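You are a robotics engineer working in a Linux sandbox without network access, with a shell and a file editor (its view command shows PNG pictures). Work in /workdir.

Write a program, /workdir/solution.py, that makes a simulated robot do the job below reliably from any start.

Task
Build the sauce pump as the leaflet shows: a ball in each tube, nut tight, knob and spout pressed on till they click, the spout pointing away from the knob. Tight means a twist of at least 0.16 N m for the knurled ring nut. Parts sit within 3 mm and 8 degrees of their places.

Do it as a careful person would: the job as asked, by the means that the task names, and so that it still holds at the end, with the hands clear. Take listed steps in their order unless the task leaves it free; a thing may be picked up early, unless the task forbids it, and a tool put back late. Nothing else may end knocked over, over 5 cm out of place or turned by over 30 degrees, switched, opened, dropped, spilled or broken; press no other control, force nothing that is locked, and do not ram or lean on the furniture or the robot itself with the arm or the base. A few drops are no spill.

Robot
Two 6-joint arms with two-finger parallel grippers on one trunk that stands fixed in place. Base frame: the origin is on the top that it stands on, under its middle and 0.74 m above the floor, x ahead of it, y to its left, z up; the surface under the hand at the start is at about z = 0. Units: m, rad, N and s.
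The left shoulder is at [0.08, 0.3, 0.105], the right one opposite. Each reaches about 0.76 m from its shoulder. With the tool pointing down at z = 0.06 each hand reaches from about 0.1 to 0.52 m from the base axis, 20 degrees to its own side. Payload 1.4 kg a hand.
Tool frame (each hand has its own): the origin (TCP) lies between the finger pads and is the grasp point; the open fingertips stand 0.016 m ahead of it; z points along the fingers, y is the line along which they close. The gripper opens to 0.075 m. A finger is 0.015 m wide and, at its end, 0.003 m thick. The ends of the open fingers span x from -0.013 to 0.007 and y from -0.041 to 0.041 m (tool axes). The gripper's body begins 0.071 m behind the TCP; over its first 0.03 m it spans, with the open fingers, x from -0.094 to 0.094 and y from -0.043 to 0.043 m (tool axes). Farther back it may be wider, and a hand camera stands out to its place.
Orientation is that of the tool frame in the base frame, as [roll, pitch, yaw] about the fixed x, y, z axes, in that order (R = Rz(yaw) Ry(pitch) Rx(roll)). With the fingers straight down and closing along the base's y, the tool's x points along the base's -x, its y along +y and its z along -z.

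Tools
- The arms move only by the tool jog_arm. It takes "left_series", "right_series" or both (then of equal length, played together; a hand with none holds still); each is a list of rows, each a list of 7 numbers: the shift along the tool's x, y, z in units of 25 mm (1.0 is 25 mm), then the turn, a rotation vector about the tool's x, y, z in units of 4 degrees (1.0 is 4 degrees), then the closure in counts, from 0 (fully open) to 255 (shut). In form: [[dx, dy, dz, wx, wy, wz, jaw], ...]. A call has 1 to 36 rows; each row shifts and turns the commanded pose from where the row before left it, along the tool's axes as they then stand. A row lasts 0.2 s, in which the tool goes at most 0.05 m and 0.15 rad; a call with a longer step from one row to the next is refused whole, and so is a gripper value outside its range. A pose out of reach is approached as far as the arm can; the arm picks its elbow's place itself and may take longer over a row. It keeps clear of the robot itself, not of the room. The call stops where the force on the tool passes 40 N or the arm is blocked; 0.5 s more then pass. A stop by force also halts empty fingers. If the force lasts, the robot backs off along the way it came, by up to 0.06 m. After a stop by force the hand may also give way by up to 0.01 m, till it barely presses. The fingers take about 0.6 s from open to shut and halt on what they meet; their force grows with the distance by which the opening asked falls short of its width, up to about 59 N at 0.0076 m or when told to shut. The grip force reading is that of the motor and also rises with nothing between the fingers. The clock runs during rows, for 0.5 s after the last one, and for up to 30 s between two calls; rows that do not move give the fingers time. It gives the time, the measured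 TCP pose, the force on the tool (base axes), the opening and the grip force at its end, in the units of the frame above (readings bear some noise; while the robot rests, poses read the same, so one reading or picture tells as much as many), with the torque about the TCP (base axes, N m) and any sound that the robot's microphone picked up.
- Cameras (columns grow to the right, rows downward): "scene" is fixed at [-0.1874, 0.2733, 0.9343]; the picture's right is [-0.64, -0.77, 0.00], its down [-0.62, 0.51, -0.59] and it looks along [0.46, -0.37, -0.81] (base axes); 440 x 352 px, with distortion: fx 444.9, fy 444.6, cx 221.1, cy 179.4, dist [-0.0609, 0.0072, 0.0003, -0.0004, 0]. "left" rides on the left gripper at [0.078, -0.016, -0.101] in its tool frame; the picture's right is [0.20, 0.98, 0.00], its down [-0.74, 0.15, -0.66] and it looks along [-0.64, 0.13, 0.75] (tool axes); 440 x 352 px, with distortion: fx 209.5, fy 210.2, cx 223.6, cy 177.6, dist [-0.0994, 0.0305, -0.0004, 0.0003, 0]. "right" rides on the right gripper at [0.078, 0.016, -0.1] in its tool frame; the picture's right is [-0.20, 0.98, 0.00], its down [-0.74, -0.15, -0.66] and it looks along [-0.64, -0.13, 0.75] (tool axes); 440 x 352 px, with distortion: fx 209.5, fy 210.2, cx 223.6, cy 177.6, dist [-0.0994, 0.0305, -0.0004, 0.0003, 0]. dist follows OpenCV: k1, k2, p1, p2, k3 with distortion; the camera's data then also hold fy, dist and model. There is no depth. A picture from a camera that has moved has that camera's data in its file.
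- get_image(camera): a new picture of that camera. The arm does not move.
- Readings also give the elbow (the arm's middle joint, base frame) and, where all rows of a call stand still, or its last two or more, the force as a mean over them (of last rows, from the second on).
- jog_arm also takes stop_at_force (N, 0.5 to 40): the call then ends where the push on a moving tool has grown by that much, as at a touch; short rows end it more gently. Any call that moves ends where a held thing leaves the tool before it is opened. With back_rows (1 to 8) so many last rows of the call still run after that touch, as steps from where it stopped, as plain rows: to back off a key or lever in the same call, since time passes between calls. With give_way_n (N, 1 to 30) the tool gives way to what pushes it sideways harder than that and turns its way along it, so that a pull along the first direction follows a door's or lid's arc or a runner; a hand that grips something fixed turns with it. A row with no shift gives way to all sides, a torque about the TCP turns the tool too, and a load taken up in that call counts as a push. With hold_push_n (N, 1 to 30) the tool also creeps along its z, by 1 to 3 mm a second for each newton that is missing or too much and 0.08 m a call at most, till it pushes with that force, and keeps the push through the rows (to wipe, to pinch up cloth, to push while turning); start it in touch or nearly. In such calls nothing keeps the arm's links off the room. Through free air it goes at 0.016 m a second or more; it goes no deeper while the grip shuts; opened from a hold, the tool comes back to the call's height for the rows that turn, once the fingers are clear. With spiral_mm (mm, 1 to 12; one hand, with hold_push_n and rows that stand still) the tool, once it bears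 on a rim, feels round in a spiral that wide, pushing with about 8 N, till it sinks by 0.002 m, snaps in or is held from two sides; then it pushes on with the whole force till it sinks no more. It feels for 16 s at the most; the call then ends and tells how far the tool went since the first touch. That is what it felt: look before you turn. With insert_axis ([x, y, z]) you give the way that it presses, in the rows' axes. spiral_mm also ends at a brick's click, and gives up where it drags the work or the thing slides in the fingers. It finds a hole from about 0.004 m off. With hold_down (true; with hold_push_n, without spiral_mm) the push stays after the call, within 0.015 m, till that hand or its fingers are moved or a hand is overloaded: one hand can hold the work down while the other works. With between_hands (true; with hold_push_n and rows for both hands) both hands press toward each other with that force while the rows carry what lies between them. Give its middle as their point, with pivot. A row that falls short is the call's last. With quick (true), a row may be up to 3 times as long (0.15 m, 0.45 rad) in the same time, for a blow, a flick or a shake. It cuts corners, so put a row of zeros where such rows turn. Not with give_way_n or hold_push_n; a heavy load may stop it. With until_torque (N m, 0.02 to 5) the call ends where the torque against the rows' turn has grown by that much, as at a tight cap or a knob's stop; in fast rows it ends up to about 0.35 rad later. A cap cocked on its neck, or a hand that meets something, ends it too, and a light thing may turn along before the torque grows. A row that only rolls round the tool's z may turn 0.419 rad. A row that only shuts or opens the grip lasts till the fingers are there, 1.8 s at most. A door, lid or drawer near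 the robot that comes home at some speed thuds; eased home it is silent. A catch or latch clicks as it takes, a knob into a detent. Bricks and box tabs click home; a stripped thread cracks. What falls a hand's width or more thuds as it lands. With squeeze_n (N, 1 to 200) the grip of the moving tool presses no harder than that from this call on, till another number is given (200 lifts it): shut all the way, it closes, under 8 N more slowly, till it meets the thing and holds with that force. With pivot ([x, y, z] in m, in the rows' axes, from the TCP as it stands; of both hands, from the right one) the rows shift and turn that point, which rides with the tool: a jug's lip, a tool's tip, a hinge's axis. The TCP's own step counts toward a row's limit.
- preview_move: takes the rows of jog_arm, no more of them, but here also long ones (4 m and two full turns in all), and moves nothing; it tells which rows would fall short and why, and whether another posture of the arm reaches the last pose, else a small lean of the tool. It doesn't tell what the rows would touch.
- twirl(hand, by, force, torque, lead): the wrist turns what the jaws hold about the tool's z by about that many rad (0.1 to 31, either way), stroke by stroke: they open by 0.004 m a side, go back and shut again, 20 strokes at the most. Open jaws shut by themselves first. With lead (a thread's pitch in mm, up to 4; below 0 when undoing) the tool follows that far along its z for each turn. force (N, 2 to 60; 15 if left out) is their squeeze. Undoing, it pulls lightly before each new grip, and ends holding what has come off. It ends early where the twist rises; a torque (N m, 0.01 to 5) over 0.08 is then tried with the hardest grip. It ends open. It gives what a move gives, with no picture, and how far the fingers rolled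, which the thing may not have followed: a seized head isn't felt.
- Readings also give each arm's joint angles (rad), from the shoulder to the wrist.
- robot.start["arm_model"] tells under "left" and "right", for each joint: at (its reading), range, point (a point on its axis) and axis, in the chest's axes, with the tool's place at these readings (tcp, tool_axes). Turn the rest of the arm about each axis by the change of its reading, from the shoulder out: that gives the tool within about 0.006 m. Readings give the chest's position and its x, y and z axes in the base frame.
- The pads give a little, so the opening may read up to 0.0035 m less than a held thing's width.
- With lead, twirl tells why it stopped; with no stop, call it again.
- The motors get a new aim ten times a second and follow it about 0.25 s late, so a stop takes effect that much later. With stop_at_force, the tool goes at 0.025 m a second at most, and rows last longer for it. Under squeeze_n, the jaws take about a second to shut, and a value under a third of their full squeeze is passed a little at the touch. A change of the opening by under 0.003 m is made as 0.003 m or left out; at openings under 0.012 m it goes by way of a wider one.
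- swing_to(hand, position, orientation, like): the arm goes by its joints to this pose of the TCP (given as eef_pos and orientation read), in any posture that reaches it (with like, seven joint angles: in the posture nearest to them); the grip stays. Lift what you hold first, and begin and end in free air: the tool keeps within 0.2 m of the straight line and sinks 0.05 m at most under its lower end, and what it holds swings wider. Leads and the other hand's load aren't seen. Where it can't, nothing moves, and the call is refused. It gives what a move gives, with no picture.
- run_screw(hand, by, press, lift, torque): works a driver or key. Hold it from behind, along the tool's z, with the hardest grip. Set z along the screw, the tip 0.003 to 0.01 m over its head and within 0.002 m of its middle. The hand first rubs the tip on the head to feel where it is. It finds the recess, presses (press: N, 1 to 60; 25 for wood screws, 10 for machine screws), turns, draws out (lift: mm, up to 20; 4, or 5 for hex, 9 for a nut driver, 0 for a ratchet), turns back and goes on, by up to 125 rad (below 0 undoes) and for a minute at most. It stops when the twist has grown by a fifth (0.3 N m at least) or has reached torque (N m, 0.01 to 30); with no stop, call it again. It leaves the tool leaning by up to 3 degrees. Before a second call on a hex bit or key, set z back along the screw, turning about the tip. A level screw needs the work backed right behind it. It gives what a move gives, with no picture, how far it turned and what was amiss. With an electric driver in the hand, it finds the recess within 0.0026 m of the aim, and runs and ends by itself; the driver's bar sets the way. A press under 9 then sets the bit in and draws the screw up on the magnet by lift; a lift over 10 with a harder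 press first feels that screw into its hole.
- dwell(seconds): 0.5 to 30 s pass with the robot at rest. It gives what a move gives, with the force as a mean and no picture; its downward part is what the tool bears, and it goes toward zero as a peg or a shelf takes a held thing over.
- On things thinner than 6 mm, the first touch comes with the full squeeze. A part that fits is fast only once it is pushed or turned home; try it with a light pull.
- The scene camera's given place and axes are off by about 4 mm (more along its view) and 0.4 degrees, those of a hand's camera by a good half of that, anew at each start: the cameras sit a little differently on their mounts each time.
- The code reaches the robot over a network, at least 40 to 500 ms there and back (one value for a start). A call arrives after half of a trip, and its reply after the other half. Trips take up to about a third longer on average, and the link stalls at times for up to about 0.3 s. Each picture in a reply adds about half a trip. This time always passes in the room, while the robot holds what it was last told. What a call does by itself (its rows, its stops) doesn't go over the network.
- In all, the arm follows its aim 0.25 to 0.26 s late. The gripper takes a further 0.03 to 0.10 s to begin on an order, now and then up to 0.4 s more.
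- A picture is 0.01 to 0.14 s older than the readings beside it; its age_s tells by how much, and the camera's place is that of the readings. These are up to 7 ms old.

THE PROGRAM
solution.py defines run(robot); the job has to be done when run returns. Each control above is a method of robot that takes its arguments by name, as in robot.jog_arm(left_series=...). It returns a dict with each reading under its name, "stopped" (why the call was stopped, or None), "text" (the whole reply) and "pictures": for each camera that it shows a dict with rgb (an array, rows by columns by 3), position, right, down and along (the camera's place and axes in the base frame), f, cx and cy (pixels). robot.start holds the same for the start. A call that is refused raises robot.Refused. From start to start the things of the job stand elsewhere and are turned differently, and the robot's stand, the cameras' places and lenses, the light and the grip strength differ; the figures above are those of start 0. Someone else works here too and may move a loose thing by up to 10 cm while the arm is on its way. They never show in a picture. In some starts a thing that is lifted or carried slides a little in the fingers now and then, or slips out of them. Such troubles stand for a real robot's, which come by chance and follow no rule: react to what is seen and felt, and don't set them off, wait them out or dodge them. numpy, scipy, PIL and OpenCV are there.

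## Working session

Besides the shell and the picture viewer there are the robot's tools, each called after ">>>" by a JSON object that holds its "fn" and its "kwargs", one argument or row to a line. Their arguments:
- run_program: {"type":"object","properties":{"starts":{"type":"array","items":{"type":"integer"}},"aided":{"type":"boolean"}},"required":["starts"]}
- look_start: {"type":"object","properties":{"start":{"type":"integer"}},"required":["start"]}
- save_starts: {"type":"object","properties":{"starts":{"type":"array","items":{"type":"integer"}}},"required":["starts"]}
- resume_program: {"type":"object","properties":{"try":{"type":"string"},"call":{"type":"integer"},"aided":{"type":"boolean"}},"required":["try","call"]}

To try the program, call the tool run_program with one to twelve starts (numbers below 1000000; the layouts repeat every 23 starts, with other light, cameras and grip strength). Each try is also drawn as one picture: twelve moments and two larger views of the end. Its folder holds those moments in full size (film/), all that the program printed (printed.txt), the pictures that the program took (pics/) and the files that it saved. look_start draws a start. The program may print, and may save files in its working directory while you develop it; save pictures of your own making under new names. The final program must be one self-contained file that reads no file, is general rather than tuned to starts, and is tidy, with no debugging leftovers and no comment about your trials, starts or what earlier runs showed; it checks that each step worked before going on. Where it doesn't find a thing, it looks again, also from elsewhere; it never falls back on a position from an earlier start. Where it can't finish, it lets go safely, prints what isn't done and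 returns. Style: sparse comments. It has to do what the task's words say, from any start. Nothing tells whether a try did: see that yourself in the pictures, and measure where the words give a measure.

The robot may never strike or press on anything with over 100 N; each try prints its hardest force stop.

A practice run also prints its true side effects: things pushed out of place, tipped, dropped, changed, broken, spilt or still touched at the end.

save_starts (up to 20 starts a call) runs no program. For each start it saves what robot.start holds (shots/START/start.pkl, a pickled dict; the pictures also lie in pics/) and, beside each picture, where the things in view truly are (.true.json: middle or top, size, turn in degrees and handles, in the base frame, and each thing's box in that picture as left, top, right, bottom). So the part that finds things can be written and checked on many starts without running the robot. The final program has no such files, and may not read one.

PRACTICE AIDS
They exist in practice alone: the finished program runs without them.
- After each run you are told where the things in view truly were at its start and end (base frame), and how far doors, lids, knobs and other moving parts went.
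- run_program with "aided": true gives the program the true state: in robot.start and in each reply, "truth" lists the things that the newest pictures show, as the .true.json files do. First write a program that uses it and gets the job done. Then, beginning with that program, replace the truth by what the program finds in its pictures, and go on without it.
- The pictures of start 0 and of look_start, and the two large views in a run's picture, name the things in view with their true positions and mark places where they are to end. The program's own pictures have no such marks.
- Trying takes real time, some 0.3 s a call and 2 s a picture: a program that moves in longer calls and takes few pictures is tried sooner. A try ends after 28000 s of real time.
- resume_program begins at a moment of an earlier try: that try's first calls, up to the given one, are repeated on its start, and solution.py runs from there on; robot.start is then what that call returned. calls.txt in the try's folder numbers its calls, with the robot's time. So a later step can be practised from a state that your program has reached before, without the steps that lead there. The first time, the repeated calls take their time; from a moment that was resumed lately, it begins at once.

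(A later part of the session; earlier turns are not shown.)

>>> {"fn": "run_program", "kwargs": {
  "starts": [400,401,402,403,404,405,406,407,408,409,410,411]
}}

```text
start 400: the program ran to its end; ended at 1838 s after 718 calls; force stops 0; side effects: none; picture: runs/050_start400/film.png
truly, at the start (base frame, m): sauce crock middle [0.23, -0.119, 0.055], turned 179.0 degrees; pump body middle [0.212, 0.102, 0.065], turned -42.0 degrees; valve ball middle [0.331, -0.209, 0.007], turned 50.0 degrees; valve ball middle [0.401, -0.096, 0.007], turned -127.0 degrees; pump spring middle [0.528, -0.407, 0.035], turned 147.0 degrees; plunger middle [0.324, 0.109, 0.058], turned -70.0 degrees; pump lid middle [0.357, 0.253, 0.009], turned -158.0 degrees; portion collar middle [0.382, -0.165, 0.007], turned 112.0 degrees; portion collar middle [0.289, -0.476, 0.007], turned 70.0 degrees; knurled ring nut middle [0.149, 0.007, 0.012], turned -75.0 degrees; pump knob middle [0.498, -0.201, 0.016], turned -57.0 degrees; pump spout middle [0.454, -0.305, 0.03], turned -15.0 degrees; parts board middle [0.437, -0.359, 0.014], turned -68.0 degrees; leaflet middle [0.637, -0.023, 0.133], turned -75.0 degrees
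truly, at the end (base frame, m): sauce crock middle [0.23, -0.119, 0.055], turned 178.0 degrees; plunger middle [0.201, -0.118, 0.148], turned -62.0 degrees; pump lid middle [0.231, -0.12, 0.119], turned -3.0 degrees; portion collar middle [0.201, -0.118, 0.166], turned 99.0 degrees; portion collar middle [0.201, -0.118, 0.153], turned 150.0 degrees; knurled ring nut middle [0.201, -0.118, 0.134], turned -92.0 degrees; pump knob middle [0.201, -0.118, 0.209], turned -25.0 degrees; pump spout middle [0.297, -0.124, 0.158], turned -4.0 degrees; parts board middle [0.437, -0.359, 0.014], turned -68.0 degrees
The pump is built.

start 401: the program ran to its end; ended at 1109 s after 598 calls; force stops 0; side effects: none; picture: runs/050_start401/film.png
truly, at the start (base frame, m): sauce crock middle [0.358, -0.096, 0.055], turned -60.0 degrees; pump body middle [0.175, 0.101, 0.065], turned -126.0 degrees; valve ball middle [0.369, -0.492, 0.007], turned 60.0 degrees; pump spring middle [0.179, -0.043, 0.025], turned 122.0 degrees; plunger middle [0.366, 0.131, 0.058], turned -51.0 degrees; pump lid middle [0.305, 0.263, 0.009], turned -139.0 degrees; portion collar middle [0.352, -0.366, 0.013], turned -157.0 degrees; portion collar middle [0.222, -0.254, 0.007], turned 101.0 degrees; knurled ring nut middle [0.184, -0.143, 0.012], turned 126.0 degrees; pump knob middle [0.484, -0.195, 0.016], turned -49.0 degrees; pump spout middle [0.385, -0.404, 0.025], turned -166.0 degrees; parts board middle [0.429, -0.355, 0.014], turned -75.0 degrees; leaflet middle [0.637, -0.023, 0.133], turned -75.0 degrees
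truly, at the end (base frame, m): sauce crock middle [0.358, -0.097, 0.055], turned -61.0 degrees; pump body middle [0.359, -0.096, 0.073], turned 119.0 degrees; plunger middle [0.373, -0.123, 0.148], turned -79.0 degrees; pump lid middle [0.359, -0.098, 0.119], turned 119.0 degrees; portion collar middle [0.373, -0.123, 0.166], turned -61.0 degrees; portion collar middle [0.373, -0.123, 0.153], turned 31.0 degrees; knurled ring nut middle [0.374, -0.123, 0.134], turned 152.0 degrees; pump knob middle [0.373, -0.123, 0.209], turned -45.0 degrees; pump spout middle [0.327, -0.038, 0.158], turned 118.0 degrees; parts board middle [0.429, -0.355, 0.014], turned -75.0 degrees
The pump is built.

start 402: the program ran to its end; ended at 1516 s after 712 calls; force stops 0; side effects: none; picture: runs/050_start402/film.png
truly, at the start (base frame, m): sauce crock middle [0.306, -0.118, 0.055], turned 134.0 degrees; pump body middle [0.135, -0.007, 0.065], turned -31.0 degrees; valve ball middle [0.454, -0.286, 0.017], turned -130.0 degrees; pump spring middle [0.372, -0.503, 0.025], turned -125.0 degrees; plunger middle [0.295, 0.098, 0.058], turned -52.0 degrees; pump lid middle [0.297, 0.295, 0.009], turned -152.0 degrees; portion collar middle [0.595, -0.306, 0.007], turned 127.0 degrees; knurled ring nut middle [0.204, 0.098, 0.012], turned 25.0 degrees; pump knob middle [0.294, -0.281, 0.016], turned 62.0 degrees; pump spout middle [0.213, -0.366, 0.013], turned -177.0 degrees; parts board middle [0.492, -0.383, 0.014], turned -57.0 degrees; leaflet middle [0.637, -0.03, 0.133], turned -73.0 degrees
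truly, at the end (base frame, m): sauce crock middle [0.306, -0.118, 0.055], turned 134.0 degrees; pump body middle [0.307, -0.119, 0.073], turned -47.0 degrees; plunger middle [0.287, -0.097, 0.148], turned -68.0 degrees; pump lid middle [0.306, -0.118, 0.119], turned -48.0 degrees; portion collar middle [0.287, -0.098, 0.166], turned 170.0 degrees; portion collar middle [0.287, -0.097, 0.153], turned -38.0 degrees; knurled ring nut middle [0.286, -0.097, 0.134], turned -6.0 degrees; pump knob middle [0.287, -0.097, 0.209], turned 112.0 degrees; pump spout middle [0.352, -0.168, 0.158], turned -48.0 degrees; parts board middle [0.498, -0.38, 0.014], turned -60.0 degrees
The pump is built.

start 403: the program ran to its end; ended at 1210 s after 649 calls; force stops 0; side effects: none; picture: runs/050_start403/film.png
truly, at the start (base frame, m): sauce crock middle [0.359, -0.17, 0.055], turned -75.0 degrees; pump body middle [0.29, -0.027, 0.065], turned 29.0 degrees; valve ball middle [0.467, -0.26, 0.007], turned 58.0 degrees; pump spring middle [0.189, -0.147, 0.025], turned -80.0 degrees; plunger middle [0.409, 0.046, 0.058], turned -53.0 degrees; pump lid middle [0.372, 0.235, 0.009], turned -3.0 degrees; portion collar middle [0.234, -0.222, 0.007], turned 6.0 degrees; portion collar middle [0.239, -0.292, 0.007], turned 153.0 degrees; knurled ring nut middle [0.221, 0.044, 0.012], turned -32.0 degrees; pump knob middle [0.524, -0.301, 0.016], turned -75.0 degrees; pump spout middle [0.559, -0.45, 0.013], turned -64.0 degrees; parts board middle [0.429, -0.425, 0.014], turned -75.0 degrees; leaflet middle [0.637, -0.093, 0.133], turned -75.0 degrees
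truly, at the end (base frame, m): sauce crock middle [0.359, -0.17, 0.055], turned -75.0 degrees; pump body middle [0.359, -0.172, 0.073], turned -77.0 degrees; plunger middle [0.353, -0.141, 0.148], turned -67.0 degrees; pump lid middle [0.359, -0.172, 0.119], turned -76.0 degrees; portion collar middle [0.352, -0.142, 0.166], turned -67.0 degrees; portion collar middle [0.353, -0.142, 0.153], turned 93.0 degrees; knurled ring nut middle [0.352, -0.142, 0.134], turned -74.0 degrees; pump knob middle [0.353, -0.141, 0.209], turned -51.0 degrees; pump spout middle [0.374, -0.236, 0.158], turned -77.0 degrees; parts board middle [0.429, -0.425, 0.014], turned -75.0 degrees
The pump is built.

start 404: the program ran to its end; ended at 1803 s after 891 calls; force stops 0; side effects: none; picture: runs/050_start404/film.png
truly, at the start (base frame, m): sauce crock middle [0.259, -0.068, 0.055], turned 48.0 degrees; pump body middle [0.246, 0.116, 0.065], turned -135.0 degrees; valve ball middle [0.246, -0.431, 0.007], turned 173.0 degrees; valve ball middle [0.481, -0.466, 0.017], turned 49.0 degrees; pump spring middle [0.165, -0.326, 0.025], turned 124.0 degrees; plunger middle [0.335, 0.052, 0.058], turned -67.0 degrees; pump lid middle [0.321, 0.278, 0.009], turned 111.0 degrees; portion collar middle [0.278, -0.392, 0.013], turned -119.0 degrees; portion collar middle [0.332, -0.513, 0.007], turned -47.0 degrees; knurled ring nut middle [0.12, 0.073, 0.012], turned 26.0 degrees; pump knob middle [0.254, -0.263, 0.016], turned -108.0 degrees; pump spout middle [0.381, -0.2, 0.013], turned -41.0 degrees; parts board middle [0.392, -0.4, 0.014], turned -46.0 degrees; leaflet middle [0.637, -0.023, 0.133], turned -75.0 degrees
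truly, at the end (base frame, m): sauce crock middle [0.181, -0.099, 0.055], turned 43.0 degrees; pump body middle [0.18, -0.101, 0.073], turned -137.0 degrees; plunger middle [0.203, -0.08, 0.148], turned -55.0 degrees; pump lid middle [0.181, -0.099, 0.119], turned -137.0 degrees; portion collar middle [0.203, -0.08, 0.166], turned 70.0 degrees; portion collar middle [0.203, -0.08, 0.153], turned 60.0 degrees; knurled ring nut middle [0.203, -0.08, 0.134], turned -7.0 degrees; pump knob middle [0.203, -0.08, 0.209], turned -133.0 degrees; pump spout middle [0.132, -0.145, 0.158], turned -138.0 degrees; parts board middle [0.392, -0.399, 0.014], turned -46.0 degrees
The pump is built.

start 405: the program ran to its end; ended at 1403 s after 716 calls; force stops 0; side effects: none; picture: runs/050_start405/film.png
truly, at the start (base frame, m): sauce crock middle [0.3, -0.13, 0.055], turned 136.0 degrees; pump body middle [0.121, 0.064, 0.065], turned -148.0 degrees; valve ball middle [0.309, -0.252, 0.007], turned -75.0 degrees; valve ball middle [0.413, -0.488, 0.017], turned 72.0 degrees; pump spring middle [0.607, -0.316, 0.025], turned 67.0 degrees; plunger middle [0.305, 0.064, 0.058], turned -39.0 degrees; pump lid middle [0.397, 0.304, 0.009], turned -32.0 degrees; portion collar middle [0.372, -0.529, 0.007], turned 117.0 degrees; portion collar middle [0.173, -0.171, 0.007], turned -41.0 degrees; knurled ring nut middle [0.163, -0.028, 0.012], turned 32.0 degrees; pump knob middle [0.524, -0.23, 0.016], turned -75.0 degrees; pump spout middle [0.322, -0.39, 0.013], turned -9.0 degrees; parts board middle [0.429, -0.355, 0.014], turned -75.0 degrees; leaflet middle [0.637, -0.023, 0.133], turned -75.0 degrees
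truly, at the end (base frame, m): sauce crock middle [0.3, -0.13, 0.055], turned 136.0 degrees; plunger middle [0.322, -0.152, 0.148], turned -63.0 degrees; pump lid middle [0.302, -0.131, 0.119], turned 134.0 degrees; portion collar middle [0.322, -0.152, 0.166], turned -162.0 degrees; portion collar middle [0.322, -0.152, 0.153], turned -150.0 degrees; knurled ring nut middle [0.322, -0.152, 0.134], turned 14.0 degrees; pump knob middle [0.322, -0.152, 0.209], turned -42.0 degrees; pump spout middle [0.255, -0.082, 0.158], turned 133.0 degrees; parts board middle [0.429, -0.355, 0.014], turned -75.0 degrees
The pump is built.

start 406: the program ran to its end; ended at 1527 s after 712 calls; force stops 0; side effects: none; picture: runs/050_start406/film.png
truly, at the start (base frame, m): sauce crock middle [0.177, -0.086, 0.055], turned 47.0 degrees; pump body middle [0.147, 0.106, 0.065], turned -45.0 degrees; valve ball middle [0.356, -0.196, 0.007], turned 119.0 degrees; valve ball middle [0.526, -0.507, 0.007], turned -104.0 degrees; pump spring middle [0.429, -0.273, 0.035], turned 10.0 degrees; plunger middle [0.331, 0.073, 0.058], turned -57.0 degrees; pump lid middle [0.444, 0.325, 0.009], turned 12.0 degrees; portion collar middle [0.576, -0.31, 0.007], turned 70.0 degrees; portion collar middle [0.248, -0.427, 0.007], turned 167.0 degrees; knurled ring nut middle [0.245, 0.061, 0.012], turned -109.0 degrees; pump knob middle [0.524, -0.23, 0.016], turned -75.0 degrees; pump spout middle [0.364, -0.105, 0.011], turned -52.0 degrees; parts board middle [0.471, -0.388, 0.014], turned -65.0 degrees; leaflet middle [0.637, -0.023, 0.133], turned -75.0 degrees
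truly, at the end (base frame, m): sauce crock middle [0.177, -0.085, 0.055], turned 45.0 degrees; pump body middle [0.177, -0.087, 0.073], turned -134.0 degrees; plunger middle [0.199, -0.065, 0.148], turned -36.0 degrees; pump lid middle [0.178, -0.085, 0.119], turned -135.0 degrees; portion collar middle [0.199, -0.065, 0.166], turned 124.0 degrees; portion collar middle [0.199, -0.065, 0.153], turned -73.0 degrees; knurled ring nut middle [0.199, -0.065, 0.134], turned -137.0 degrees; pump knob middle [0.199, -0.065, 0.209], turned -27.0 degrees; pump spout middle [0.131, -0.134, 0.158], turned -135.0 degrees; parts board middle [0.471, -0.386, 0.014], turned -65.0 degrees
The pump is built.

start 407: the program ran to its end; ended at 1591 s after 795 calls; force stops 0; side effects: none; picture: runs/050_start407/film.png
truly, at the start (base frame, m): sauce crock middle [0.18, -0.136, 0.055], turned -93.0 degrees; pump body middle [0.261, 0.0, 0.065], turned -68.0 degrees; valve ball middle [0.395, -0.156, 0.007], turned -17.0 degrees; valve ball middle [0.396, -0.392, 0.017], turned -165.0 degrees; pump spring middle [0.227, -0.397, 0.025], turned 118.0 degrees; plunger middle [0.357, 0.025, 0.058], turned -86.0 degrees; pump lid middle [0.383, 0.189, 0.009], turned 32.0 degrees; portion collar middle [0.538, -0.354, 0.007], turned 106.0 degrees; knurled ring nut middle [0.21, 0.127, 0.012], turned 69.0 degrees; pump knob middle [0.314, -0.207, 0.016], turned 76.0 degrees; pump spout middle [0.478, -0.457, 0.015], turned -88.0 degrees; parts board middle [0.411, -0.464, 0.014], turned -71.0 degrees; leaflet middle [0.637, -0.093, 0.133], turned -75.0 degrees
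truly, at the end (base frame, m): sauce crock middle [0.18, -0.136, 0.055], turned -93.0 degrees; pump body middle [0.18, -0.137, 0.073], turned 85.0 degrees; plunger middle [0.177, -0.168, 0.148], turned -77.0 degrees; pump lid middle [0.181, -0.138, 0.119], turned 85.0 degrees; portion collar middle [0.177, -0.168, 0.166], turned 115.0 degrees; portion collar middle [0.177, -0.168, 0.153], turned 170.0 degrees; knurled ring nut middle [0.178, -0.168, 0.134], turned 55.0 degrees; pump knob middle [0.177, -0.168, 0.209], turned 91.0 degrees; pump spout middle [0.185, -0.072, 0.158], turned 86.0 degrees; parts board middle [0.411, -0.464, 0.014], turned -71.0 degrees
The pump is built.

start 408: the program ran to its end; ended at 2064 s after 896 calls; force stops 0; side effects: none; picture: runs/050_start408/film.png
truly, at the start (base frame, m): sauce crock middle [0.296, -0.088, 0.055], turned 58.0 degrees; pump body middle [0.181, 0.007, 0.065], turned 16.0 degrees; valve ball middle [0.31, -0.455, 0.007], turned 111.0 degrees; valve ball middle [0.455, -0.508, 0.007], turned 137.0 degrees; pump spring middle [0.412, -0.116, 0.025], turned -132.0 degrees; plunger middle [0.337, 0.086, 0.058], turned -91.0 degrees; pump lid middle [0.365, 0.277, 0.009], turned 127.0 degrees; portion collar middle [0.319, -0.358, 0.017], turned -153.0 degrees; portion collar middle [0.367, -0.244, 0.017], turned 77.0 degrees; knurled ring nut middle [0.097, 0.12, 0.012], turned 145.0 degrees; pump knob middle [0.534, -0.249, 0.016], turned -57.0 degrees; pump spout middle [0.38, -0.213, 0.011], turned -162.0 degrees; parts board middle [0.403, -0.364, 0.014], turned -58.0 degrees; leaflet middle [0.637, -0.023, 0.133], turned -75.0 degrees
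truly, at the end (base frame, m): sauce crock middle [0.296, -0.088, 0.055], turned 57.0 degrees; pump body middle [0.296, -0.087, 0.073], turned 58.0 degrees; plunger middle [0.28, -0.113, 0.148], turned -101.0 degrees; pump lid middle [0.294, -0.088, 0.119], turned 58.0 degrees; portion collar middle [0.28, -0.113, 0.153], turned -89.0 degrees; portion collar middle [0.28, -0.113, 0.166], turned 132.0 degrees; knurled ring nut middle [0.28, -0.113, 0.134], turned 79.0 degrees; pump knob middle [0.28, -0.113, 0.209], turned -15.0 degrees; pump spout middle [0.331, -0.031, 0.158], turned 59.0 degrees; parts board middle [0.403, -0.364, 0.014], turned -58.0 degrees
The pump is built.

start 409: the program ran to its end; ended at 1353 s after 629 calls; force stops 0; side effects: none; picture: runs/050_start409/film.png
truly, at the start (base frame, m): sauce crock middle [0.248, -0.154, 0.055], turned -137.0 degrees; pump body middle [0.211, -0.011, 0.065], turned -116.0 degrees; valve ball middle [0.346, -0.168, 0.007], turned 14.0 degrees; pump spring middle [0.44, -0.24, 0.025], turned -101.0 degrees; plunger middle [0.302, -0.052, 0.058], turned -78.0 degrees; pump lid middle [0.403, 0.164, 0.009], turned 173.0 degrees; portion collar middle [0.558, -0.344, 0.007], turned -61.0 degrees; portion collar middle [0.403, -0.282, 0.007], turned -1.0 degrees; knurled ring nut middle [0.19, 0.096, 0.012], turned 146.0 degrees; pump knob middle [0.499, -0.32, 0.016], turned -71.0 degrees; pump spout middle [0.48, -0.448, 0.02], turned 177.0 degrees; parts board middle [0.392, -0.45, 0.014], turned -53.0 degrees; leaflet middle [0.637, -0.093, 0.133], turned -75.0 degrees
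truly, at the end (base frame, m): sauce crock middle [0.248, -0.154, 0.055], turned -137.0 degrees; pump body middle [0.246, -0.155, 0.073], turned -139.0 degrees; pump lid middle [0.247, -0.155, 0.119], turned -139.0 degrees; portion collar middle [0.27, -0.135, 0.166], turned -5.0 degrees; portion collar middle [0.27, -0.135, 0.153], turned 43.0 degrees; knurled ring nut middle [0.27, -0.135, 0.134], turned 117.0 degrees; pump knob middle [0.269, -0.135, 0.209], turned -18.0 degrees; pump spout middle [0.197, -0.199, 0.158], turned -138.0 degrees; parts board middle [0.392, -0.45, 0.014], turned -53.0 degrees
The pump is built.

start 410: the program ran to its end; ended at 1241 s after 658 calls; force stops 0; side effects: none; picture: runs/050_start410/film.png
truly, at the start (base frame, m): sauce crock middle [0.172, -0.026, 0.055], turned -58.0 degrees; pump body middle [0.266, -0.183, 0.065], turned -156.0 degrees; valve ball middle [0.471, -0.238, 0.007], turned 16.0 degrees; valve ball middle [0.466, -0.271, 0.017], turned 140.0 degrees; pump spring middle [0.242, -0.466, 0.025], turned 76.0 degrees; plunger middle [0.314, 0.111, 0.058], turned -91.0 degrees; pump lid middle [0.42, 0.24, 0.009], turned -95.0 degrees; portion collar middle [0.288, -0.358, 0.007], turned -5.0 degrees; portion collar middle [0.502, -0.381, 0.017], turned 143.0 degrees; knurled ring nut middle [0.255, 0.2, 0.012], turned -173.0 degrees; pump knob middle [0.363, -0.239, 0.016], turned -106.0 degrees; pump spout middle [0.514, -0.521, 0.016], turned 45.0 degrees; parts board middle [0.471, -0.391, 0.014], turned -69.0 degrees; leaflet middle [0.637, -0.023, 0.133], turned -75.0 degrees
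truly, at the end (base frame, m): sauce crock middle [0.172, -0.026, 0.055], turned -58.0 degrees; plunger middle [0.157, -0.001, 0.148], turned -127.0 degrees; pump lid middle [0.172, -0.026, 0.119], turned -59.0 degrees; portion collar middle [0.157, -0.001, 0.153], turned 99.0 degrees; portion collar middle [0.157, -0.001, 0.166], turned -132.0 degrees; knurled ring nut middle [0.157, 0.0, 0.134], turned -154.0 degrees; pump knob middle [0.157, -0.001, 0.209], turned -31.0 degrees; pump spout middle [0.206, -0.084, 0.158], turned -60.0 degrees; parts board middle [0.471, -0.391, 0.014], turned -69.0 degrees
The pump is built.

start 411: the program ran to its end; ended at 1439 s after 682 calls; force stops 0; side effects: none; picture: runs/050_start411/film.png
truly, at the start (base frame, m): sauce crock middle [0.295, -0.054, 0.055], turned 132.0 degrees; pump body middle [0.153, 0.013, 0.065], turned -70.0 degrees; valve ball middle [0.355, -0.381, 0.007], turned 160.0 degrees; valve ball middle [0.518, -0.386, 0.017], turned -19.0 degrees; pump spring middle [0.333, -0.55, 0.025], turned 158.0 degrees; plunger middle [0.303, 0.062, 0.058], turned -53.0 degrees; pump lid middle [0.428, 0.344, 0.009], turned 147.0 degrees; portion collar middle [0.4, -0.146, 0.007], turned 123.0 degrees; portion collar middle [0.29, -0.495, 0.007], turned 129.0 degrees; knurled ring nut middle [0.091, 0.114, 0.012], turned -27.0 degrees; pump knob middle [0.488, -0.212, 0.016], turned 54.0 degrees; pump spout middle [0.22, -0.22, 0.013], turned 65.0 degrees; parts board middle [0.459, -0.391, 0.014], turned -63.0 degrees; leaflet middle [0.637, -0.023, 0.133], turned -75.0 degrees
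truly, at the end (base frame, m): sauce crock middle [0.295, -0.054, 0.055], turned 132.0 degrees; plunger middle [0.276, -0.031, 0.148], turned -44.0 degrees; pump lid middle [0.297, -0.055, 0.119], turned -49.0 degrees; portion collar middle [0.277, -0.031, 0.166], turned 111.0 degrees; portion collar middle [0.276, -0.032, 0.153], turned -123.0 degrees; knurled ring nut middle [0.277, -0.031, 0.134], turned -76.0 degrees; pump knob middle [0.276, -0.031, 0.209], turned 94.0 degrees; pump spout middle [0.34, -0.105, 0.158], turned -50.0 degrees; parts board middle [0.459, -0.391, 0.014], turned -63.0 degrees
The pump is built.
```

```bash
cd /workdir; cmp solution.py dev/cand_050.py && echo same; ls runs/050_start404 runs/050_start404/film; grep -c . runs/050_start404/calls.txt; grep -il "thud\|crack" runs/050_start4*/calls.txt; sed -n 1,4p runs/050_start404/calls.txt | cut -c1-200
```

```text
same
runs/050_start404:
calls.txt
film
film.png
pics
printed.txt
solution.py

runs/050_start404/film:
00_0s.png
01_42s.png
02_132s.png
03_221s.png
04_312s.png
05_429s.png
06_665s.png
07_910s.png
08_1120s.png
09_1313s.png
10_1620s.png
11_1803s.png
891
1 0.8 s swing_to
2 4.2 s jog_arm
3 4.3 s get_image
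4 6.5 s jog_arm
```

View /workdir/runs/050_start404/film.png

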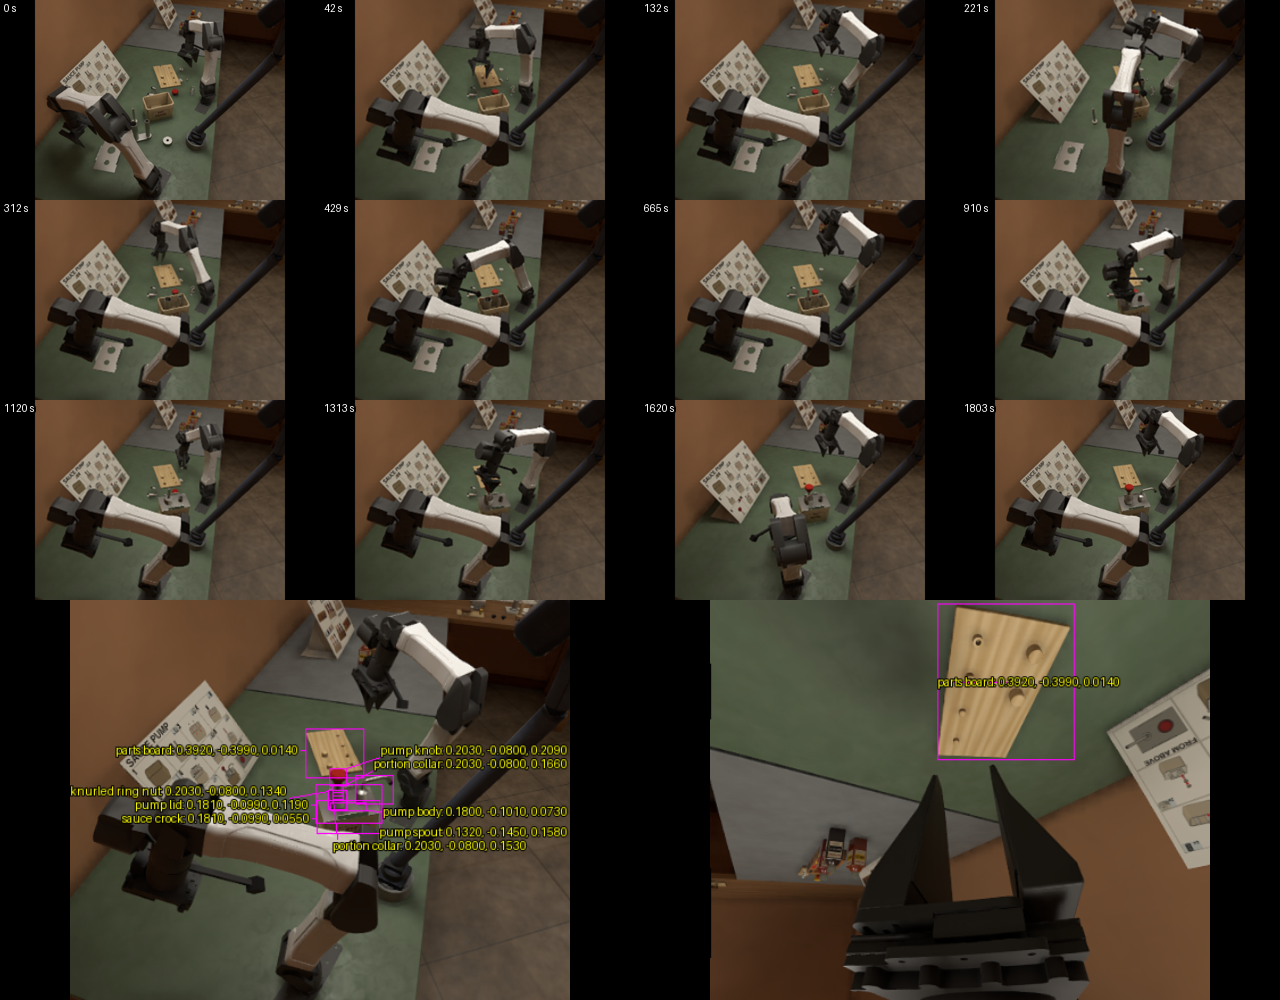

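>>> {"fn": "run_program", "kwargs": {
  "starts": [412,413,414,415,416,417,418,419,420,421,422]
}}

```text
start 412: the program ran to its end; ended at 1896 s after 907 calls; force stops 0; side effects: none; picture: runs/051_start412/film.png
truly, at the start (base frame, m): sauce crock middle [0.276, -0.091, 0.055], turned -135.0 degrees; pump body middle [0.212, 0.139, 0.065], turned -37.0 degrees; valve ball middle [0.573, -0.282, 0.007], turned -23.0 degrees; valve ball middle [0.367, -0.524, 0.007], turned 88.0 degrees; pump spring middle [0.234, 0.023, 0.025], turned -145.0 degrees; plunger middle [0.287, 0.048, 0.058], turned -53.0 degrees; pump lid middle [0.358, 0.229, 0.009], turned 122.0 degrees; portion collar middle [0.297, -0.344, 0.007], turned 171.0 degrees; portion collar middle [0.401, -0.455, 0.013], turned -18.0 degrees; knurled ring nut middle [0.122, -0.007, 0.012], turned 160.0 degrees; pump knob middle [0.312, -0.245, 0.016], turned -21.0 degrees; pump spout middle [0.398, -0.363, 0.03], turned 151.0 degrees; parts board middle [0.449, -0.375, 0.014], turned -66.0 degrees; leaflet middle [0.637, -0.023, 0.133], turned -75.0 degrees
truly, at the end (base frame, m): sauce crock middle [0.276, -0.091, 0.055], turned -135.0 degrees; pump body middle [0.278, -0.09, 0.073], turned 45.0 degrees; plunger middle [0.256, -0.113, 0.148], turned -60.0 degrees; pump lid middle [0.278, -0.092, 0.119], turned 44.0 degrees; portion collar middle [0.256, -0.112, 0.153], turned 161.0 degrees; portion collar middle [0.256, -0.113, 0.166], turned 131.0 degrees; knurled ring nut middle [0.256, -0.112, 0.134], turned -41.0 degrees; pump knob middle [0.256, -0.113, 0.209], turned 45.0 degrees; pump spout middle [0.325, -0.044, 0.158], turned 44.0 degrees;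 parts board middle [0.449, -0.375, 0.014], turned -66.0 degrees
The pump is built.

start 413: the program ran to its end; ended at 1239 s after 650 calls; force stops 0; side effects: none; picture: runs/051_start413/film.png
truly, at the start (base frame, m): sauce crock middle [0.245, -0.175, 0.055], turned -146.0 degrees; pump body middle [0.319, -0.024, 0.065], turned 137.0 degrees; valve ball middle [0.387, -0.442, 0.007], turned 53.0 degrees; pump spring middle [0.425, -0.339, 0.035], turned -21.0 degrees; plunger middle [0.325, 0.105, 0.058], turned -75.0 degrees; pump lid middle [0.351, 0.262, 0.009], turned 120.0 degrees; portion collar middle [0.552, -0.301, 0.007], turned 38.0 degrees; knurled ring nut middle [0.237, 0.131, 0.012], turned 120.0 degrees; pump knob middle [0.524, -0.23, 0.016], turned -75.0 degrees; pump spout middle [0.403, -0.402, 0.025], turned 147.0 degrees; parts board middle [0.465, -0.378, 0.014], turned -66.0 degrees; leaflet middle [0.637, -0.023, 0.133], turned -75.0 degrees
truly, at the end (base frame, m): sauce crock middle [0.245, -0.176, 0.055], turned -146.0 degrees; pump lid middle [0.246, -0.176, 0.119], turned 33.0 degrees; portion collar middle [0.22, -0.191, 0.166], turned 67.0 degrees; knurled ring nut middle [0.221, -0.191, 0.134], turned 86.0 degrees; pump knob middle [0.22, -0.191, 0.209], turned -53.0 degrees; pump spout middle [0.303, -0.14, 0.158], turned 31.0 degrees; parts board middle [0.465, -0.378, 0.014], turned -66.0 degrees
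The pump is built.

start 414: the program ran to its end; ended at 1473 s after 703 calls; force stops 0; side effects: none; picture: runs/051_start414/film.png
truly, at the start (base frame, m): sauce crock middle [0.359, -0.099, 0.055], turned -75.0 degrees; pump body middle [0.179, 0.056, 0.065], turned 158.0 degrees; valve ball middle [0.424, -0.326, 0.017], turned -98.0 degrees; valve ball middle [0.368, -0.292, 0.017], turned -168.0 degrees; pump spring middle [0.335, -0.472, 0.013], turned -74.0 degrees; plunger middle [0.364, 0.116, 0.058], turned -99.0 degrees; pump lid middle [0.408, 0.304, 0.009], turned 178.0 degrees; portion collar middle [0.225, -0.038, 0.007], turned -4.0 degrees; portion collar middle [0.24, -0.237, 0.007], turned 46.0 degrees; knurled ring nut middle [0.282, 0.207, 0.012], turned 13.0 degrees; pump knob middle [0.524, -0.23, 0.016], turned -75.0 degrees; pump spout middle [0.367, -0.384, 0.015], turned 114.0 degrees; parts board middle [0.449, -0.4, 0.014], turned -80.0 degrees; leaflet middle [0.637, -0.023, 0.133], turned -75.0 degrees
truly, at the end (base frame, m): sauce crock middle [0.359, -0.099, 0.055], turned -75.0 degrees; pump body middle [0.358, -0.101, 0.073], turned 106.0 degrees; plunger middle [0.366, -0.131, 0.148], turned -122.0 degrees; pump lid middle [0.358, -0.103, 0.119], turned 105.0 degrees; portion collar middle [0.367, -0.131, 0.153], turned -63.0 degrees; portion collar middle [0.366, -0.131, 0.166], turned 132.0 degrees; knurled ring nut middle [0.367, -0.13, 0.134], turned -26.0 degrees; pump knob middle [0.366, -0.131, 0.209], turned -53.0 degrees; pump spout middle [0.341, -0.037, 0.158], turned 106.0 degrees; parts board middle [0.449, -0.4, 0.014], turned -80.0 degrees
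The pump is built.

start 415: the program ran to its end; ended at 1505 s after 721 calls; force stops 0; side effects: none; picture: runs/051_start415/film.png
truly, at the start (base frame, m): sauce crock middle [0.19, -0.102, 0.055], turned 50.0 degrees; pump body middle [0.305, 0.081, 0.065], turned -131.0 degrees; valve ball middle [0.349, -0.37, 0.017], turned 20.0 degrees; pump spring middle [0.224, -0.308, 0.025], turned 148.0 degrees; plunger middle [0.311, -0.005, 0.058], turned -42.0 degrees; pump lid middle [0.276, 0.254, 0.009], turned -22.0 degrees; portion collar middle [0.557, -0.436, 0.007], turned 0.0 degrees; portion collar middle [0.478, -0.4, 0.007], turned -137.0 degrees; knurled ring nut middle [0.101, -0.012, 0.012], turned 134.0 degrees; pump knob middle [0.524, -0.301, 0.016], turned -75.0 degrees; pump spout middle [0.524, -0.566, 0.013], turned -133.0 degrees; parts board middle [0.364, -0.368, 0.014], turned -77.0 degrees
truly, at the end (base frame, m): sauce crock middle [0.19, -0.102, 0.055], turned 50.0 degrees; pump body middle [0.19, -0.103, 0.073], turned -129.0 degrees; plunger middle [0.209, -0.08, 0.148], turned -69.0 degrees; pump lid middle [0.191, -0.101, 0.119], turned -130.0 degrees; portion collar middle [0.209, -0.08, 0.166], turned 79.0 degrees; portion collar middle [0.209, -0.08, 0.153], turned -67.0 degrees; knurled ring nut middle [0.21, -0.079, 0.134], turned 140.0 degrees; pump knob middle [0.209, -0.08, 0.209], turned -24.0 degrees; pump spout middle [0.148, -0.154, 0.158], turned -130.0 degrees; parts board middle [0.364, -0.368, 0.014], turned -77.0 degrees
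The pump is built.

start 416: the program ran to its end; ended at 1706 s after 858 calls; force stops 0; side effects: none; picture: runs/051_start416/film.png
truly, at the start (base frame, m): sauce crock middle [0.491, 0.14, 0.055], turned -137.0 degrees; pump body middle [0.688, 0.406, 0.065], turned -103.0 degrees; valve ball middle [0.346, 0.283, 0.007], turned 72.0 degrees; pump spring middle [0.158, 0.259, 0.025], turned -152.0 degrees; plunger middle [0.639, 0.244, 0.058], turned 164.0 degrees; pump lid middle [0.824, 0.197, 0.009], turned 120.0 degrees; portion collar middle [0.325, -0.044, 0.007], turned -8.0 degrees; portion collar middle [0.375, 0.214, 0.007], turned 76.0 degrees; knurled ring nut middle [0.486, 0.305, 0.012], turned -125.0 degrees; pump knob middle [0.368, 0.011, 0.016], turned -135.0 degrees; pump spout middle [0.245, 0.311, 0.013], turned -150.0 degrees; parts board middle [0.217, 0.067, 0.014], turned -158.0 degrees; leaflet middle [0.543, -0.142, 0.133], turned -165.0 degrees
truly, at the end (base frame, m): sauce crock middle [0.491, 0.14, 0.055], turned -137.0 degrees; plunger middle [0.514, 0.161, 0.148], turned 161.0 degrees; pump lid middle [0.493, 0.141, 0.119], turned -139.0 degrees; portion collar middle [0.514, 0.162, 0.166], turned 26.0 degrees; portion collar middle [0.514, 0.162, 0.153], turned 70.0 degrees; knurled ring nut middle [0.515, 0.161, 0.134], turned -139.0 degrees; pump knob middle [0.514, 0.161, 0.209], turned -106.0 degrees; pump spout middle [0.443, 0.096, 0.158], turned -139.0 degrees; leaflet middle [0.543, -0.142, 0.133], turned -165.0 degrees; parts board middle [0.218, 0.068, 0.014], turned -158.0 degrees
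The pump is built.

start 417: the program ran to its end; ended at 1502 s after 656 calls; force stops 0; side effects: none; picture: runs/051_start417/film.png
truly, at the start (base frame, m): sauce crock middle [0.32, -0.086, 0.055], turned -69.0 degrees; pump body middle [0.187, 0.0, 0.065], turned -154.0 degrees; valve ball middle [0.382, -0.311, 0.017], turned -142.0 degrees; pump spring middle [0.51, -0.461, 0.025], turned -92.0 degrees; plunger middle [0.365, 0.1, 0.058], turned -94.0 degrees; pump lid middle [0.387, 0.268, 0.009], turned -149.0 degrees; portion collar middle [0.467, -0.436, 0.017], turned -119.0 degrees; portion collar middle [0.463, -0.201, 0.007], turned -155.0 degrees; knurled ring nut middle [0.238, 0.136, 0.012], turned 45.0 degrees; pump knob middle [0.527, -0.237, 0.016], turned -50.0 degrees; pump spout middle [0.296, -0.361, 0.025], turned 159.0 degrees; parts board middle [0.393, -0.361, 0.014], turned -78.0 degrees; leaflet middle [0.637, -0.023, 0.133], turned -75.0 degrees
truly, at the end (base frame, m): sauce crock middle [0.32, -0.086, 0.055], turned -69.0 degrees; pump body middle [0.319, -0.084, 0.073], turned 113.0 degrees; plunger middle [0.331, -0.113, 0.148], turned -121.0 degrees; pump lid middle [0.319, -0.085, 0.119], turned 112.0 degrees; portion collar middle [0.331, -0.113, 0.166], turned 1.0 degrees; portion collar middle [0.331, -0.112, 0.153], turned -138.0 degrees; knurled ring nut middle [0.331, -0.112, 0.134], turned 10.0 degrees; pump knob middle [0.331, -0.113, 0.209], turned -22.0 degrees; pump spout middle [0.293, -0.023, 0.158], turned 113.0 degrees; parts board middle [0.393, -0.361, 0.014], turned -78.0 degrees
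The pump is built.

start 418: the program ran to its end; ended at 1199 s after 617 calls; force stops 0; side effects: none; picture: runs/051_start418/film.png
truly, at the start (base frame, m): sauce crock middle [0.338, -0.092, 0.055], turned -93.0 degrees; pump body middle [0.242, 0.153, 0.065], turned 47.0 degrees; valve ball middle [0.257, -0.288, 0.007], turned 154.0 degrees; pump spring middle [0.234, -0.198, 0.025], turned 24.0 degrees; plunger middle [0.372, 0.101, 0.058], turned -39.0 degrees; pump lid middle [0.367, 0.275, 0.009], turned 66.0 degrees; portion collar middle [0.212, -0.317, 0.007], turned -89.0 degrees; portion collar middle [0.333, -0.257, 0.007], turned -65.0 degrees; knurled ring nut middle [0.285, 0.037, 0.012], turned 42.0 degrees; pump knob middle [0.494, -0.201, 0.016], turned -84.0 degrees; pump spout middle [0.486, -0.353, 0.015], turned -172.0 degrees; parts board middle [0.435, -0.395, 0.014], turned -84.0 degrees; leaflet middle [0.639, -0.025, 0.133], turned -74.0 degrees
truly, at the end (base frame, m): sauce crock middle [0.338, -0.092, 0.055], turned -93.0 degrees; pump body middle [0.338, -0.09, 0.073], turned 86.0 degrees; plunger middle [0.336, -0.121, 0.148], turned -54.0 degrees; pump lid middle [0.338, -0.091, 0.119], turned 86.0 degrees; portion collar middle [0.335, -0.121, 0.153], turned -132.0 degrees; portion collar middle [0.336, -0.121, 0.166], turned -33.0 degrees; knurled ring nut middle [0.336, -0.121, 0.134], turned 144.0 degrees; pump knob middle [0.336, -0.121, 0.209], turned -78.0 degrees; pump spout middle [0.342, -0.025, 0.158], turned 87.0 degrees; parts board middle [0.435, -0.395, 0.014], turned -84.0 degrees
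The pump is built.

start 419: the program ran to its end; ended at 1338 s after 672 calls; force stops 0; side effects: none; picture: runs/051_start419/film.png
truly, at the start (base frame, m): sauce crock middle [0.354, -0.182, 0.055], turned -60.0 degrees; pump body middle [0.248, -0.062, 0.065], turned 158.0 degrees; valve ball middle [0.591, -0.389, 0.007], turned 95.0 degrees; valve ball middle [0.325, -0.5, 0.007], turned 72.0 degrees; pump spring middle [0.187, -0.192, 0.025], turned -61.0 degrees; plunger middle [0.321, 0.018, 0.058], turned -72.0 degrees; pump lid middle [0.413, 0.22, 0.009], turned -171.0 degrees; portion collar middle [0.584, -0.51, 0.007], turned 66.0 degrees; portion collar middle [0.292, -0.325, 0.007], turned 13.0 degrees; knurled ring nut middle [0.247, 0.181, 0.012], turned -52.0 degrees; pump knob middle [0.528, -0.307, 0.016], turned -62.0 degrees; pump spout middle [0.402, -0.625, 0.013], turned -87.0 degrees; parts board middle [0.435, -0.455, 0.014], turned -85.0 degrees
truly, at the end (base frame, m): sauce crock middle [0.354, -0.182, 0.055], turned -60.0 degrees; pump body middle [0.354, -0.181, 0.073], turned 119.0 degrees; plunger middle [0.369, -0.209, 0.148], turned -100.0 degrees; pump lid middle [0.356, -0.183, 0.119], turned 120.0 degrees; portion collar middle [0.369, -0.209, 0.166], turned 98.0 degrees; portion collar middle [0.369, -0.209, 0.153], turned 91.0 degrees; knurled ring nut middle [0.369, -0.209, 0.134], turned -102.0 degrees; pump knob middle [0.369, -0.209, 0.209], turned -47.0 degrees; pump spout middle [0.322, -0.124, 0.158], turned 119.0 degrees; parts board middle [0.439, -0.454, 0.014], turned -84.0 degrees
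The pump is built.

start 420: the program ran to its end; ended at 1502 s after 729 calls; force stops 0; side effects: none; picture: runs/051_start420/film.png
truly, at the start (base frame, m): sauce crock middle [0.141, -0.14, 0.055], turned -28.0 degrees; pump body middle [0.213, -0.024, 0.065], turned -10.0 degrees; pump spring middle [0.537, -0.35, 0.025], turned 178.0 degrees; plunger middle [0.337, 0.028, 0.058], turned -61.0 degrees; pump lid middle [0.405, 0.231, 0.009], turned -61.0 degrees; portion collar middle [0.214, -0.526, 0.007], turned -28.0 degrees; portion collar middle [0.373, -0.289, 0.007], turned -7.0 degrees; knurled ring nut middle [0.142, 0.075, 0.012], turned -138.0 degrees; pump knob middle [0.334, -0.183, 0.016], turned 39.0 degrees; pump spout middle [0.353, -0.448, 0.016], turned -64.0 degrees; parts board middle [0.458, -0.448, 0.014], turned -67.0 degrees; leaflet middle [0.627, -0.126, 0.133], turned -74.0 degrees
truly, at the end (base frame, m): sauce crock middle [0.141, -0.14, 0.055], turned -28.0 degrees; pump lid middle [0.14, -0.14, 0.119], turned -30.0 degrees; portion collar middle [0.115, -0.125, 0.153], turned 105.0 degrees; portion collar middle [0.115, -0.125, 0.166], turned 26.0 degrees; knurled ring nut middle [0.114, -0.125, 0.134], turned 167.0 degrees; pump knob middle [0.115, -0.125, 0.209], turned 75.0 degrees; pump spout middle [0.199, -0.172, 0.158], turned -28.0 degrees; parts board middle [0.458, -0.448, 0.014], turned -67.0 degrees
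The pump is built.

start 421: the program ran to its end; ended at 2067 s after 923 calls; force stops 0; side effects: none; picture: runs/051_start421/film.png
truly, at the start (base frame, m): sauce crock middle [0.305, -0.122, 0.055], turned -137.0 degrees; pump body middle [0.187, 0.049, 0.065], turned -167.0 degrees; valve ball middle [0.418, -0.252, 0.007], turned -105.0 degrees; pump spring middle [0.357, -0.5, 0.035], turned 177.0 degrees; plunger middle [0.276, 0.119, 0.058], turned -106.0 degrees; pump lid middle [0.405, 0.232, 0.009], turned -70.0 degrees; portion collar middle [0.168, -0.147, 0.007], turned -99.0 degrees; portion collar middle [0.406, -0.475, 0.012], turned 43.0 degrees; knurled ring nut middle [0.135, 0.129, 0.012], turned 134.0 degrees; pump knob middle [0.46, -0.177, 0.016], turned -92.0 degrees; pump spout middle [0.231, -0.324, 0.013], turned -16.0 degrees; parts board middle [0.342, -0.378, 0.014], turned -98.0 degrees; leaflet middle [0.637, -0.023, 0.133], turned -75.0 degrees
truly, at the end (base frame, m): sauce crock middle [0.305, -0.122, 0.055], turned -137.0 degrees; pump body middle [0.303, -0.123, 0.073], turned -139.0 degrees; plunger middle [0.326, -0.102, 0.148], turned -135.0 degrees; pump lid middle [0.304, -0.122, 0.119], turned -138.0 degrees; portion collar middle [0.326, -0.103, 0.166], turned 31.0 degrees; portion collar middle [0.326, -0.102, 0.153], turned 75.0 degrees; knurled ring nut middle [0.326, -0.103, 0.134], turned 96.0 degrees; pump knob middle [0.326, -0.102, 0.209], turned -77.0 degrees; pump spout middle [0.254, -0.166, 0.158], turned -139.0 degrees; parts board middle [0.34, -0.378, 0.014], turned -95.0 degrees
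The pump is built.

start 422: the program ran to its end; ended at 1631 s after 825 calls; force stops 1, the hardest at 40 N; side effects: none; picture: runs/051_start422/film.png
truly, at the start (base frame, m): sauce crock middle [0.359, -0.099, 0.055], turned -75.0 degrees; pump body middle [0.098, 0.045, 0.065], turned 148.0 degrees; valve ball middle [0.37, -0.479, 0.007], turned 117.0 degrees; pump spring middle [0.31, -0.323, 0.035], turned -93.0 degrees; plunger middle [0.323, 0.118, 0.058], turned -52.0 degrees; pump lid middle [0.354, 0.324, 0.009], turned 27.0 degrees; portion collar middle [0.349, -0.393, 0.017], turned -78.0 degrees; portion collar middle [0.524, -0.355, 0.007], turned 9.0 degrees; knurled ring nut middle [0.298, 0.04, 0.012], turned -151.0 degrees; pump knob middle [0.481, -0.192, 0.016], turned -50.0 degrees; pump spout middle [0.249, -0.309, 0.018], turned -120.0 degrees; parts board middle [0.322, -0.319, 0.014], turned -53.0 degrees; leaflet middle [0.637, -0.023, 0.133], turned -75.0 degrees
truly, at the end (base frame, m): sauce crock middle [0.359, -0.099, 0.055], turned -76.0 degrees; pump body middle [0.359, -0.099, 0.073], turned 102.0 degrees; plunger middle [0.365, -0.13, 0.148], turned -75.0 degrees; pump lid middle [0.36, -0.1, 0.119], turned 103.0 degrees; portion collar middle [0.365, -0.13, 0.166], turned -77.0 degrees; portion collar middle [0.365, -0.13, 0.153], turned 38.0 degrees; knurled ring nut middle [0.366, -0.13, 0.134], turned -149.0 degrees; pump knob middle [0.365, -0.13, 0.209], turned -78.0 degrees; pump spout middle [0.345, -0.035, 0.158], turned 103.0 degrees; parts board middle [0.323, -0.317, 0.014], turned -54.0 degrees
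The pump is built.
```

```bash
cd /workdir; cmp solution.py dev/cand_050.py && echo same; cat runs/051_start422/printed.txt | head; awk '{print $4,$5,$6,$7,$8}' runs/051_start422/calls.txt | sort | uniq -c; grep -n -i "stop\|force" runs/051_start422/calls.txt | head; ls runs/051_start413/pics | tail -12; ls runs/051_start413/film; ls runs/051_start422/pics | wc -l
```

```text
same
The pump is built.
      1 dwell    
    187 get_image    
    607 jog_arm    
     30 swing_to    
674_right.json
674_right.png
678_right.json
678_right.png
681_right.json
681_right.png
683_right.json
683_right.png
686_right.json
686_right.png
698_right.json
698_right.png
00_0s.png
01_43s.png
02_76s.png
03_169s.png
04_236s.png
05_294s.png
06_411s.png
07_510s.png
08_707s.png
09_979s.png
10_1086s.png
11_1239s.png
380
```

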